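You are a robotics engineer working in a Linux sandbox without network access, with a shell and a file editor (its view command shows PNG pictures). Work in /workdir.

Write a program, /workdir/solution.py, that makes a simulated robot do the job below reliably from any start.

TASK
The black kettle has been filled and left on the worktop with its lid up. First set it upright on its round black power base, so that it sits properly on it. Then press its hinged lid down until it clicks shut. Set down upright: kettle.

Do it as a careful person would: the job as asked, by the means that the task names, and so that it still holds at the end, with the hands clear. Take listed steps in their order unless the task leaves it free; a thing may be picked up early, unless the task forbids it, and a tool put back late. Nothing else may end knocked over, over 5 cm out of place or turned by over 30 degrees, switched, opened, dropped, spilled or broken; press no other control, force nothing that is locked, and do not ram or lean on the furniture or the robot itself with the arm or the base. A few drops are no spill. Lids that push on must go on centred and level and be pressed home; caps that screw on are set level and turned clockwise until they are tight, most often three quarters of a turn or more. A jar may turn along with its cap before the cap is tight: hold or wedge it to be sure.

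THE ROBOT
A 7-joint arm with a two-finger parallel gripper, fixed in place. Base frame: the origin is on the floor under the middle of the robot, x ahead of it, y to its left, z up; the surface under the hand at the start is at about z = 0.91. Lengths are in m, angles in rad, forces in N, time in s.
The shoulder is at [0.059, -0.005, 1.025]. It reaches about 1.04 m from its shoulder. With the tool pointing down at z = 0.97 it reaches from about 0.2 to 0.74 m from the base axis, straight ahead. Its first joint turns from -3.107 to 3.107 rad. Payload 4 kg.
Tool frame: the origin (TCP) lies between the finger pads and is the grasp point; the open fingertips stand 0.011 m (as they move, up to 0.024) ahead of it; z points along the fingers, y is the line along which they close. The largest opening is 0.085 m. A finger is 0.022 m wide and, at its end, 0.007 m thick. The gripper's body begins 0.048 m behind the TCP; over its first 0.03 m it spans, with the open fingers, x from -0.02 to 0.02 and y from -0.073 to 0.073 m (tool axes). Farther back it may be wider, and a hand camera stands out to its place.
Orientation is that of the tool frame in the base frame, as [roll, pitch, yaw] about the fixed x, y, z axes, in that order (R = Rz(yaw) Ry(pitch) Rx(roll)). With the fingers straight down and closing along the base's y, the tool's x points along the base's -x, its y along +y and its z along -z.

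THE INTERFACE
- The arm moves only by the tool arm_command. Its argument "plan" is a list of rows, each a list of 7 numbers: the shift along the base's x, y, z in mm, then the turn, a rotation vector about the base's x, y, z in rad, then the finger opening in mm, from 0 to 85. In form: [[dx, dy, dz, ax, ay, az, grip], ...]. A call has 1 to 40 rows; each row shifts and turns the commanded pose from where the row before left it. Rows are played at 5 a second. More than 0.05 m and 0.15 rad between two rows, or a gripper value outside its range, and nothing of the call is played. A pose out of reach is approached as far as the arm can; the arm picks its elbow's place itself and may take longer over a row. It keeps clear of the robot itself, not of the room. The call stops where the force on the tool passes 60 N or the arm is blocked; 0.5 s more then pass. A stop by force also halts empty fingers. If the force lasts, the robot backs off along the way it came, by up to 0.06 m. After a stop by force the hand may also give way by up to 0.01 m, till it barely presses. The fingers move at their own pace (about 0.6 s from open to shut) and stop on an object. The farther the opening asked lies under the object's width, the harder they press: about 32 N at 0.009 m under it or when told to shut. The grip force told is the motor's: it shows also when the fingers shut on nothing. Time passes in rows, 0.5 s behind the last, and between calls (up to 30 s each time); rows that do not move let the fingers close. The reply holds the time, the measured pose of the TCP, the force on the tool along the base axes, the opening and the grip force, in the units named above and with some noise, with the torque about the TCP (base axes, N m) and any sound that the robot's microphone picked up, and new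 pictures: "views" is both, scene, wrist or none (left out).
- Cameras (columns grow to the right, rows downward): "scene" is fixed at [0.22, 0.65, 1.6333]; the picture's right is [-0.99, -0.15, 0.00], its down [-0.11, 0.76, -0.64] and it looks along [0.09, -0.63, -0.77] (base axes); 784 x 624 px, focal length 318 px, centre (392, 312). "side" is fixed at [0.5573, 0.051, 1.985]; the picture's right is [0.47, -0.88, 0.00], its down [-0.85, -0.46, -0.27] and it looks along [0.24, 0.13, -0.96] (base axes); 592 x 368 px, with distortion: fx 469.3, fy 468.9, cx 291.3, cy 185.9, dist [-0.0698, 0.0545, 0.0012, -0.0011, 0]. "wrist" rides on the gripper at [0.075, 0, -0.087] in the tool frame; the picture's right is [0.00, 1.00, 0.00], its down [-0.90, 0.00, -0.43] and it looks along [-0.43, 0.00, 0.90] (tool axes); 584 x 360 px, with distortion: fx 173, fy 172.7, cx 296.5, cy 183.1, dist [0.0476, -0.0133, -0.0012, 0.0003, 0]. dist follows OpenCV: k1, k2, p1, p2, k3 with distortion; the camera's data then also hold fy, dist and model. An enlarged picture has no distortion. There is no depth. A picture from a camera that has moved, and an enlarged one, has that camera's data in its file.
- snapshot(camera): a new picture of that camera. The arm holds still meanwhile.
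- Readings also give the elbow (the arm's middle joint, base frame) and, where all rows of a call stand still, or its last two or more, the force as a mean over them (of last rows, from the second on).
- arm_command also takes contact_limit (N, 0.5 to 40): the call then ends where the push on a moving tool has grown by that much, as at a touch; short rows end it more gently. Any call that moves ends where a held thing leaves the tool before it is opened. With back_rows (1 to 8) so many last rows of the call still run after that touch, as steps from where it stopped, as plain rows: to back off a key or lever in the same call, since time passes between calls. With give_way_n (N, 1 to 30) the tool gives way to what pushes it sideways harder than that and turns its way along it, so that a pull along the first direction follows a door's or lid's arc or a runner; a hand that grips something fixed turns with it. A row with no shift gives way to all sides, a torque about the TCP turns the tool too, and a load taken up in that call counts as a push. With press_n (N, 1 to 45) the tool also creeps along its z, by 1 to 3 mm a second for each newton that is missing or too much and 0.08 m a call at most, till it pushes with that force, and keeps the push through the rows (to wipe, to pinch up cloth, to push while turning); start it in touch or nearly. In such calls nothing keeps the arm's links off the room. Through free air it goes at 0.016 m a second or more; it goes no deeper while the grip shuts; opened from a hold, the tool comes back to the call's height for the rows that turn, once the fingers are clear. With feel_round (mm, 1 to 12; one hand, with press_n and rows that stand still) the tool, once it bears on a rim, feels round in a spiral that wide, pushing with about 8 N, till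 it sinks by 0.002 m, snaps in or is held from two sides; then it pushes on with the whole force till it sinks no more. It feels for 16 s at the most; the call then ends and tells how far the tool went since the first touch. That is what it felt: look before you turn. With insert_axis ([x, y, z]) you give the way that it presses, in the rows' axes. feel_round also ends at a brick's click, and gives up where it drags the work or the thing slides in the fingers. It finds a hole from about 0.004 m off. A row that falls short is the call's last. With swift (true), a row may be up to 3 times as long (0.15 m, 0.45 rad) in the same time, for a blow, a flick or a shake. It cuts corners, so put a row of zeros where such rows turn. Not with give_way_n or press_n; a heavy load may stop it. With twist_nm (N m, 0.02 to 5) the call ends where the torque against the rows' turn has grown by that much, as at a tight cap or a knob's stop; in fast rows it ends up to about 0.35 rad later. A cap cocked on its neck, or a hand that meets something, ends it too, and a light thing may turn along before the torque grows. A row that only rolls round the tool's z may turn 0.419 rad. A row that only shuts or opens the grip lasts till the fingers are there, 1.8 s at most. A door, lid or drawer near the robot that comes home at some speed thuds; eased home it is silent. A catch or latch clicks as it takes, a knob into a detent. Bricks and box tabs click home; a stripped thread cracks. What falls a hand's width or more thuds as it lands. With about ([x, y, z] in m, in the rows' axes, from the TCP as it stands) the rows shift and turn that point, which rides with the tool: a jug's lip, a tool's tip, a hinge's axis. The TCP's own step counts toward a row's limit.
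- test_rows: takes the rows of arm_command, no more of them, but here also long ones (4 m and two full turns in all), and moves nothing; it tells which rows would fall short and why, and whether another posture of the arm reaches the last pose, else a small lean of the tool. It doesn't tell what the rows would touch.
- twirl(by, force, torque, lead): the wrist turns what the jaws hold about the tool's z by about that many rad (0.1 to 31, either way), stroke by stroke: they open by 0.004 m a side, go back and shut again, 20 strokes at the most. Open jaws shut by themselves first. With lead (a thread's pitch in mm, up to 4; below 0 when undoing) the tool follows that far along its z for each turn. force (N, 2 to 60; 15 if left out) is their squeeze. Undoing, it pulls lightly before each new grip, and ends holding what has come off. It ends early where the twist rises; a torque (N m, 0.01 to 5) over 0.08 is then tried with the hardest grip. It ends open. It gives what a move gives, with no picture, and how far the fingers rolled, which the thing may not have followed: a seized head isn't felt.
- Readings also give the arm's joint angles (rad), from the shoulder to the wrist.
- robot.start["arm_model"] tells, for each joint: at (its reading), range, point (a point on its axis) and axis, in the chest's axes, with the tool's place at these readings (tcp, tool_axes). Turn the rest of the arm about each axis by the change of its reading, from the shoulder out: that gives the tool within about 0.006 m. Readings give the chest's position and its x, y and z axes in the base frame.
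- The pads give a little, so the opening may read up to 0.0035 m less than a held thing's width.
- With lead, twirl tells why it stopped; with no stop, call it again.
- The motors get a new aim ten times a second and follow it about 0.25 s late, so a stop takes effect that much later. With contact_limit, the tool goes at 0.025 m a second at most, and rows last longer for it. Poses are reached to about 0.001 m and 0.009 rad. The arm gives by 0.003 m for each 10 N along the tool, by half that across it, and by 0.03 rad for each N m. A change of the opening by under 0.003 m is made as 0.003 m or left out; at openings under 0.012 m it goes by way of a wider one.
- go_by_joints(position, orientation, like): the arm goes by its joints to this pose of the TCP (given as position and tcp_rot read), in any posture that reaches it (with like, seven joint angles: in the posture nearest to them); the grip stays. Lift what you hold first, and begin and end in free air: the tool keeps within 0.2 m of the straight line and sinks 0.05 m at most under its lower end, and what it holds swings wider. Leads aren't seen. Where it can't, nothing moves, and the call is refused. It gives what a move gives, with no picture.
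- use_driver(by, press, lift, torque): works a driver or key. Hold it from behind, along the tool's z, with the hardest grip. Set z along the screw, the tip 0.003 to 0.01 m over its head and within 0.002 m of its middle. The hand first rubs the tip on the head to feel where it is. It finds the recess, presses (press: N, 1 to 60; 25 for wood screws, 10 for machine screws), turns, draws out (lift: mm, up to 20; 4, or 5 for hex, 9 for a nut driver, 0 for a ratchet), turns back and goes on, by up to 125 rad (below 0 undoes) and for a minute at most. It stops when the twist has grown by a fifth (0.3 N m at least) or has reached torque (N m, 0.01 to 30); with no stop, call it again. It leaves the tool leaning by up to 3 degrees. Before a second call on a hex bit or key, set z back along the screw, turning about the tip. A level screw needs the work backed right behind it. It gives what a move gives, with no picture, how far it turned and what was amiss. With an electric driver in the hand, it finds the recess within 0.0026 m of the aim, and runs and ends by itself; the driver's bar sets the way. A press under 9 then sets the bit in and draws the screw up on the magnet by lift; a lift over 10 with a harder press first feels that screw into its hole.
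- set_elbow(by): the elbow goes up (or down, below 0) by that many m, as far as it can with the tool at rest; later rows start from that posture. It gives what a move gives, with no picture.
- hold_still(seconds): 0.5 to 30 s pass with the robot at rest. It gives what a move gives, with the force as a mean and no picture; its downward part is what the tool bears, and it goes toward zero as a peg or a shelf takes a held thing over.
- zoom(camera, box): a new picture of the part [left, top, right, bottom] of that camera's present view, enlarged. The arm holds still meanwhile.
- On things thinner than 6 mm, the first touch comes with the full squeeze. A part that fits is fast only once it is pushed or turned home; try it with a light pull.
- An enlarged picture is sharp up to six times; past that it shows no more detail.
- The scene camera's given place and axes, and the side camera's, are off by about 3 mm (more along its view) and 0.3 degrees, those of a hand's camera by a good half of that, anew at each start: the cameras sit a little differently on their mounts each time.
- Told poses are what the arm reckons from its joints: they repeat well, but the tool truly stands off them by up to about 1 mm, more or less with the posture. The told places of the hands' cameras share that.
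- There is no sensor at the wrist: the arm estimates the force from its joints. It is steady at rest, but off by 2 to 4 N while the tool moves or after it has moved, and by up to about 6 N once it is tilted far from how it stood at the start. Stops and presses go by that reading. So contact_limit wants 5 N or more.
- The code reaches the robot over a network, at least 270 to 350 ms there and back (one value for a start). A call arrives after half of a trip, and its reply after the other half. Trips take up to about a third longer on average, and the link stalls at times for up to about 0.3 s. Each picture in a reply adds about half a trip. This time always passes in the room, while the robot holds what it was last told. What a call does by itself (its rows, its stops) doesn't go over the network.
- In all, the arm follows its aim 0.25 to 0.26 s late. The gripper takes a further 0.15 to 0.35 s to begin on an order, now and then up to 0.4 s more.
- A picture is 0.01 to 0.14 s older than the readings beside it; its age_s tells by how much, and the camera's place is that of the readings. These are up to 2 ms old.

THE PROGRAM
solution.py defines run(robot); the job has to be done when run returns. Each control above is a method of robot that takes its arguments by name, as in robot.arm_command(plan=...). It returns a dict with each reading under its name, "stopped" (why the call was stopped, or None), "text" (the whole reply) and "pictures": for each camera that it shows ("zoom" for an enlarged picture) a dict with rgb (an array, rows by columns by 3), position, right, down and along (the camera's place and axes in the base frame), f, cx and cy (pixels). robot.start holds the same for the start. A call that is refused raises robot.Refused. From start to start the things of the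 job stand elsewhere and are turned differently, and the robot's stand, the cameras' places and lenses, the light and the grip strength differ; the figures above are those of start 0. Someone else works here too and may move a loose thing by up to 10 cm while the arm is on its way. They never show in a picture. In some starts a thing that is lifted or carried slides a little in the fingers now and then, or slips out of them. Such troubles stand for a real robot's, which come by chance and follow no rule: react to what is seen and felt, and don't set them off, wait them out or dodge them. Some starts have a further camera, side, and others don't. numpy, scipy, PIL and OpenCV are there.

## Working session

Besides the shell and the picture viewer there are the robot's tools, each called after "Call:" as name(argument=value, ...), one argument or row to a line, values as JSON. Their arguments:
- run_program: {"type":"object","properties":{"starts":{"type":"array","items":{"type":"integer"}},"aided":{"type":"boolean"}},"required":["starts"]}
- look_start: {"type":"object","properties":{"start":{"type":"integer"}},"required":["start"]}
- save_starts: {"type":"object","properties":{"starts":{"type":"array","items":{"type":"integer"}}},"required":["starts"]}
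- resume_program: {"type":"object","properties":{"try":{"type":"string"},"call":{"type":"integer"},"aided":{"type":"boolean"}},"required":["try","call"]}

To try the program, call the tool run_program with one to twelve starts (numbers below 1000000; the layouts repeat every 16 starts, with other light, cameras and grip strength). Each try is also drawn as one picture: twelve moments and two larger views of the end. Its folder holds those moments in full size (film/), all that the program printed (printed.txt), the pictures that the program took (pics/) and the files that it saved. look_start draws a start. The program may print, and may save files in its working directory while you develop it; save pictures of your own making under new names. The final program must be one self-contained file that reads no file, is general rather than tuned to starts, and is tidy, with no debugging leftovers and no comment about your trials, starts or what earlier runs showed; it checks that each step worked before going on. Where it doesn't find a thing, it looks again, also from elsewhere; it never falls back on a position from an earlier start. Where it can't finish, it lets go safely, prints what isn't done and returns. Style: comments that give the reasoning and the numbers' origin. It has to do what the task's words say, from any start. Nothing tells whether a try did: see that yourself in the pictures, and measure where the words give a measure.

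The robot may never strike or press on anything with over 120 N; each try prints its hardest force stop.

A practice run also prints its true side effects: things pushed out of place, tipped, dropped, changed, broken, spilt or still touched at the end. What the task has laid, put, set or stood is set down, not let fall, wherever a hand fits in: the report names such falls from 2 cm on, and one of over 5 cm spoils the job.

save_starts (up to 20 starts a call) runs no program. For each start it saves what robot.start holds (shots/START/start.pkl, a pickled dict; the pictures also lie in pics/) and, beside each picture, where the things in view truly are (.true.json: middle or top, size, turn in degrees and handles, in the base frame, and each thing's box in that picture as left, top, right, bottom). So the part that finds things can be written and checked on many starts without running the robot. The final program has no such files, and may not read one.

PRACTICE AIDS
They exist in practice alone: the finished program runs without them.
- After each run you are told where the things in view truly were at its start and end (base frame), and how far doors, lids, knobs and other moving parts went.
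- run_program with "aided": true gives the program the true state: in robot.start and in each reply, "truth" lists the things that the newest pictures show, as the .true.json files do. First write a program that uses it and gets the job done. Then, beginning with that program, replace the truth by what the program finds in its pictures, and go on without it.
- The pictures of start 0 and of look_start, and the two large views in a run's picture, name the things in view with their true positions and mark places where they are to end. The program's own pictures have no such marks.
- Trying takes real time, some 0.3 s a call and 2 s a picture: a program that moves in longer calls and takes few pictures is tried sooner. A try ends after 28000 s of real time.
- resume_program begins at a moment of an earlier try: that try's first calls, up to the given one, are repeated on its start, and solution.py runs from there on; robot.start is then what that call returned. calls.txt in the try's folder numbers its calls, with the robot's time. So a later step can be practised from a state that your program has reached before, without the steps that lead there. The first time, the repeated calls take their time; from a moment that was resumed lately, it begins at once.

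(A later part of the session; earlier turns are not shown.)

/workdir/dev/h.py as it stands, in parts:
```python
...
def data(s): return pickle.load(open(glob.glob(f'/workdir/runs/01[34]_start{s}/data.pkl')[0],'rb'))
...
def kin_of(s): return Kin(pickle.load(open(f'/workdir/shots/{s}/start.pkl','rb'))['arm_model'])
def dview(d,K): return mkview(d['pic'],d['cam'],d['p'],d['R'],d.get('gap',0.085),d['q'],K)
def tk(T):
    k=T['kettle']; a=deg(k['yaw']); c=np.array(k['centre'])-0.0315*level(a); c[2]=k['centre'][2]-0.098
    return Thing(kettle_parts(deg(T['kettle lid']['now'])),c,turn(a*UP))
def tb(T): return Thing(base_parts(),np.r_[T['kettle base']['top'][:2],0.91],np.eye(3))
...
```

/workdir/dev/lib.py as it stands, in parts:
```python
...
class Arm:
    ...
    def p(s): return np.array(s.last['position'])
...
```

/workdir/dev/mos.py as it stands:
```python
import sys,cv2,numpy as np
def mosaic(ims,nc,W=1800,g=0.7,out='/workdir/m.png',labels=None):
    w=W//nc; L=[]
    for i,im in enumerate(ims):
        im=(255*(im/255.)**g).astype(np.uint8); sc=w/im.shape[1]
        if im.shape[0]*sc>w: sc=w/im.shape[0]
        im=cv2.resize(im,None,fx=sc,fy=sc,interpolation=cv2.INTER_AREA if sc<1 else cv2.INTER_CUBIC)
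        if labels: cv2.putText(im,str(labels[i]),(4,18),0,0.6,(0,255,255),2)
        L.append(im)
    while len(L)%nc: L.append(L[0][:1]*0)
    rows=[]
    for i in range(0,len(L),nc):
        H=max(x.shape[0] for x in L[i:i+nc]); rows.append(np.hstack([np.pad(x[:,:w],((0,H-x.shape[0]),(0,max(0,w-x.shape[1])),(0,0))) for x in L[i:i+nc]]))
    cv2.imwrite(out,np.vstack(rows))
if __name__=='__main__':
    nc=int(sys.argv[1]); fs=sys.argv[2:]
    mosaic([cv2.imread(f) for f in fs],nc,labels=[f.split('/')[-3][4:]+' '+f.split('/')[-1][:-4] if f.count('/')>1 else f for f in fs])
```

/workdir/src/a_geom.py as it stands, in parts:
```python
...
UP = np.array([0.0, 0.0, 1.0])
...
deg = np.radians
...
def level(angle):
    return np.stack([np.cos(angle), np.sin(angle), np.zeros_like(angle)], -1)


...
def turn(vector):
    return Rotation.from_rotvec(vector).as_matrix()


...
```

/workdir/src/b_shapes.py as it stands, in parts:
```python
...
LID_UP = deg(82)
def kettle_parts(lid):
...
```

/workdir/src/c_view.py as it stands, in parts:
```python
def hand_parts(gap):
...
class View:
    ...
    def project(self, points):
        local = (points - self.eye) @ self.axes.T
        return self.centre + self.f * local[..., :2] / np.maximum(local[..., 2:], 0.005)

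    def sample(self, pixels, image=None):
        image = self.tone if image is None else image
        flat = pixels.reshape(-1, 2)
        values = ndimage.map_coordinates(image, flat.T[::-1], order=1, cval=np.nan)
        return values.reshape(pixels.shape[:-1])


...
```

View /workdir/m.png

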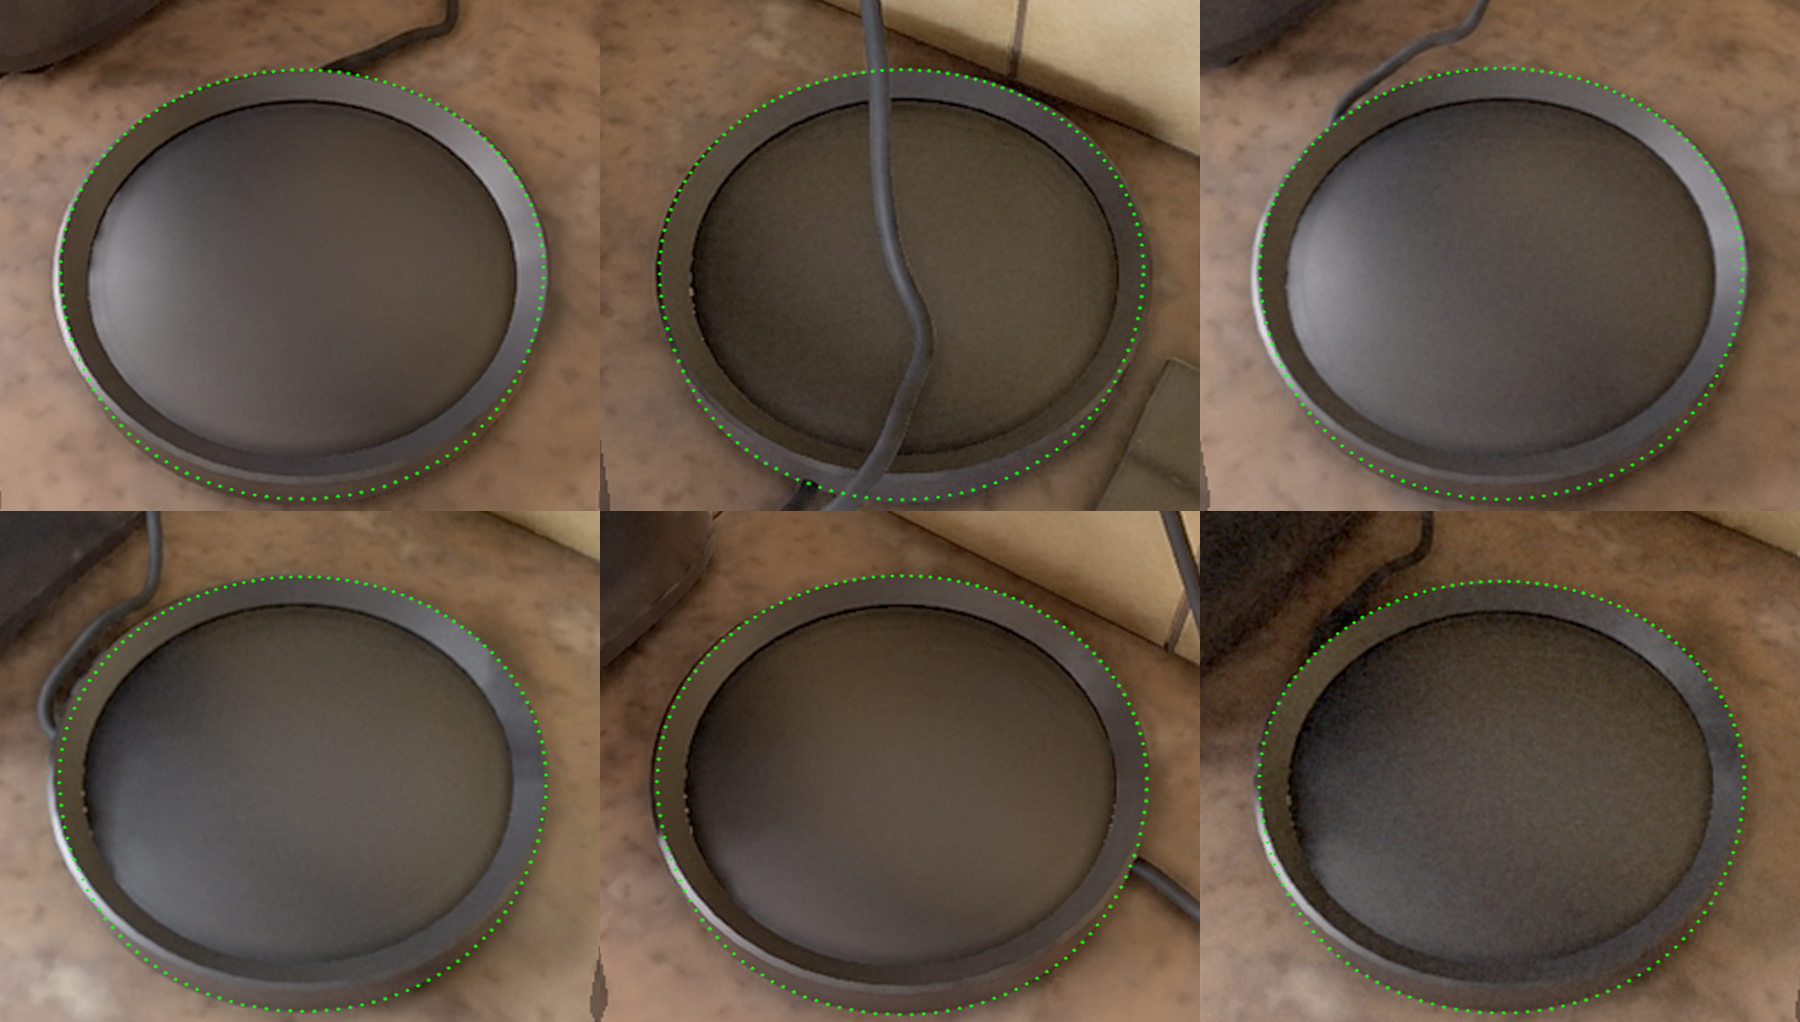

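```bash
cd /workdir; cat > dev/clr.py <<'E'
from h import *
from scipy.spatial import ConvexHull,cKDTree
def dense(p,s=0.003):
    H=ConvexHull(p,qhull_options='QJ'); out=[]
    for a,b,c in p[H.simplices]:
        n=int(max(np.linalg.norm(a-b),np.linalg.norm(a-c),np.linalg.norm(b-c))/s)+1
        i,j=np.mgrid[:n+1,:n+1]; m=i+j<=n; out.append(a+np.outer(i[m]/n,b-a)+np.outer(j[m]/n,c-a))
    out=np.vstack(out); return out[np.unique(np.round(out/s*1.5),axis=0,return_index=True)[1]]
def ktree(lid):
    P=kettle_parts(lid); return dict(body=cKDTree(np.vstack([dense(p) for p in P[:3]])),lid=cKDTree(np.vstack([dense(p) for p in P[3:5]])),handle=cKDTree(np.vstack([dense(p) for p in P[5:]])))
KT=ktree(LID_UP); HC={}
def hand(g):
    if g not in HC:
        P=hand_parts(g); HC[g]=(np.vstack([dense(P[i],0.004) for i in(0,2)]),np.vstack([dense(P[i],0.006) for i in(1,3,4,5,6,7,8)]))
    return HC[g]
def aim(az,pitch,roll=0):
    z=level(np.array(az))*np.cos(pitch)-UP*np.sin(pitch); y=-level(np.array(az)+np.pi/2)
    return np.column_stack([np.cross(y,z),y,z])@turn(roll*UP)
def clear(p,R,g,T=KT):
    pads,rest=[x@R.T+p for x in hand(g)]; al=np.vstack([pads,rest]); f=lambda k,x:min(50,int(1000*T[k].query(x,distance_upper_bound=0.05)[0].clip(0,1).min()))
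    return f('body',al),f('lid',al),f('handle',rest),f('handle',pads)
if __name__=='__main__':
    print('pinch: side angle, (body,lid,handle-rest,handle-pads)')
    for pitch,h,dep in ((40,0.10,0),(40,0.10,-0.008),(30,0.10,-0.008),(40,0.085,-0.008),(50,0.09,-0.008),(20,0.11,-0.008)):
        print(pitch,h,dep,[(d,)+clear(np.array([0.1255,0,h])+dep*aim(deg(180+d),deg(pitch))[:,2],aim(deg(180+d),deg(pitch)),0.042) for d in (0,20,40,60,80,90,100,110)])
    print('lift')
    for pitch,roll,h in ((30,35,0.1),(30,-35,0.1),(25,35,0.1),(20,40,0.1),(15,45,0.1),(30,35,0.09),(30,35,0.095),(40,35,.1)):
        for d in (90,100):
            R=aim(deg(180+d),deg(pitch),deg(roll)); p=np.array([0.1255,0,h])+0.003*R[:,2]; t=level(deg(180.+d))
            print(pitch,roll,h,d,'x.out %.2f'%R[0,0],[clear(p-s*t,R,0.053) for s in (0,0.015,0.03,0.05,0.08)])
E
python3 dev/clr.py
```

```text
pinch: side angle, (body,lid,handle-rest,handle-pads)
40 0.1 0 [(0, 33, 50, 10, 10), (20, 24, 50, 9, 9), (40, 19, 50, 9, 9), (60, 16, 50, 8, 9), (80, 13, 33, 7, 9), (90, 8, 21, 7, 9), (100, 0, 10, 7, 9), (110, 0, 0, 7, 9)]
40 0.1 -0.008 [(0, 39, 50, 12, 10), (20, 31, 50, 11, 9), (40, 24, 50, 10, 9), (60, 20, 50, 10, 9), (80, 16, 35, 9, 9), (90, 10, 23, 9, 9), (100, 2, 11, 9, 9), (110, 0, 0, 9, 9)]
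30 0.1 -0.008 [(0, 40, 50, 14, 10), (20, 31, 50, 14, 9), (40, 25, 50, 13, 9), (60, 21, 50, 12, 9), (80, 19, 50, 12, 9), (90, 12, 38, 12, 9), (100, 3, 23, 11, 9), (110, 0, 11, 11, 9)]
40 0.085 -0.008 [(0, 38, 50, 11, 10), (20, 29, 50, 11, 9), (40, 23, 50, 11, 9), (60, 19, 50, 10, 8), (80, 15, 35, 10, 8), (90, 9, 22, 10, 8), (100, 0, 11, 10, 8), (110, 0, 0, 10, 9)]
50 0.09 -0.008 [(0, 38, 45, 10, 10), (20, 30, 42, 9, 9), (40, 23, 41, 9, 9), (60, 19, 42, 8, 9), (80, 13, 26, 7, 9), (90, 7, 18, 7, 9), (100, 0, 10, 7, 9), (110, 0, 0, 6, 9)]
20 0.11 -0.008 [(0, 42, 50, 18, 10), (20, 33, 50, 17, 9), (40, 26, 50, 16, 9), (60, 23, 50, 15, 9), (80, 21, 50, 15, 8), (90, 14, 50, 14, 8), (100, 5, 43, 14, 8), (110, 0, 32, 13, 8)]
lift
30 35 0.1 90 x.out -0.57 [(9, 6, 2, 4), (15, 13, 8, 4), (18, 22, 20, 4), (24, 36, 39, 12), (40, 50, 50, 39)]
30 35 0.1 100 x.out -0.49 [(1, 0, 1, 4), (4, 4, 8, 4), (11, 11, 20, 5), (15, 23, 39, 12), (27, 48, 50, 39)]
30 -35 0.1 90 x.out 0.57 [(7, 36, 0, 2), (10, 43, 5, 3), (16, 50, 19, 4), (22, 50, 38, 12), (35, 50, 50, 38)]
30 -35 0.1 100 x.out 0.64 [(2, 31, 0, 2), (4, 36, 5, 3), (6, 43, 18, 4), (14, 50, 37, 12), (23, 50, 50, 38)]
25 35 0.1 90 x.out -0.57 [(8, 12, 2, 5), (15, 20, 10, 4), (17, 30, 23, 5), (24, 45, 42, 13), (39, 50, 50, 40)]
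25 35 0.1 100 x.out -0.50 [(1, 4, 2, 5), (4, 10, 10, 3), (10, 18, 23, 5), (15, 32, 42, 13), (26, 50, 50, 40)]
20 40 0.1 90 x.out -0.64 [(10, 18, 1, 2), (16, 27, 11, 1), (18, 38, 25, 3), (25, 50, 44, 12), (40, 50, 50, 40)]
20 40 0.1 100 x.out -0.59 [(1, 9, 1, 3), (5, 17, 11, 1), (12, 28, 24, 3), (16, 44, 43, 12), (27, 50, 50, 40)]
15 45 0.1 90 x.out -0.71 [(11, 28, 1, 1), (18, 38, 13, 0), (19, 50, 27, 1), (26, 50, 45, 12), (40, 50, 50, 40)]
15 45 0.1 100 x.out -0.66 [(1, 20, 1, 0), (7, 30, 12, 0), (13, 41, 26, 1), (17, 50, 45, 12), (27, 50, 50, 40)]
30 35 0.09 90 x.out -0.57 [(7, 13, 1, 0), (14, 19, 7, 0), (17, 28, 20, 4), (24, 41, 39, 12), (39, 50, 50, 39)]
30 35 0.09 100 x.out -0.49 [(0, 5, 1, 1), (2, 11, 7, 0), (9, 17, 20, 5), (14, 29, 39, 12), (26, 50, 50, 39)]
30 35 0.095 90 x.out -0.57 [(8, 9, 1, 2), (15, 16, 7, 3), (17, 25, 20, 5), (24, 38, 39, 12), (39, 50, 50, 39)]
30 35 0.095 100 x.out -0.49 [(1, 2, 1, 2), (4, 8, 7, 2), (10, 14, 20, 5), (15, 26, 39, 12), (26, 50, 50, 39)]
40 35 0.1 90 x.out -0.57 [(9, 0, 1, 3), (13, 1, 4, 5), (19, 9, 15, 4), (26, 21, 33, 11), (42, 42, 50, 37)]
40 35 0.1 100 x.out -0.47 [(2, 0, 0, 3), (5, 0, 4, 5), (10, 0, 15, 5), (16, 9, 33, 11), (29, 30, 50, 37)]
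```

```bash
cd /workdir; cat > dev/t6.py <<'E'
from h import *
span=np.arange(-0.45,0.45,0.005)
def free_map(views,base):
    grid=base.foot+np.stack(np.meshgrid(span,span,[0.0],indexing='ij'),-1)[:,:,0]; dist=np.linalg.norm(grid-base.foot,axis=-1)
    out=[]
    for v in views:
        px=v.project(grid); r,g,b=(v.sample(px,v.log[...,k]) for k in range(3))
        f=np.stack([r,r-g,g-b],-1); ringm=(dist>0.1)&(dist<0.25)&np.isfinite(r)
        x=f[ringm]; x=x[x[:,0]>np.median(x[:,0])]; x=x[x[:,1]>np.median(x[:,1])]; ref=np.median(x,0); d=f-ref
        ok=(d[...,0]>-0.55)&((d[...,2]-d[...,1]<0.13))
        out.append((ok,np.isfinite(r)))
    return out
ims=[]
for s in (0,1,2,4,5,6,9,13,15,12):
    D=data(s); K=kin_of(s); T=D[-1]['truth']; V=[dview(d,K) for d in D if d['tag'] in('up','survey') and d['cam']!='side']; b=tb(T); k=tk(T)
    o=free_map(V,b); im=np.zeros(o[0][0].shape+(3,),np.uint8); im[...,2]=o[0][0]*200; im[...,1]=o[1][0]*200; im[...,0]=(~o[1][1])*150
    ix=lambda X:tuple(int(x) for x in np.round((X[:2]-b.foot[:2]+0.45)/0.005)[::-1])
    cv2.circle(im,ix(k.foot),16,(255,255,255)); cv2.circle(im,ix(b.foot),18,(255,255,255))
    for n,r in(('stew pan',17),('toaster',5),('saucepan',14)):
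        if n in T: cv2.circle(im,ix(np.array(T[n]['centre'])),r,(255,0,255))
    ims.append(im[::-1,::-1].copy())
mosaic(ims,5,g=1)
E
python3 dev/t6.py
```

```text
(no output)
```

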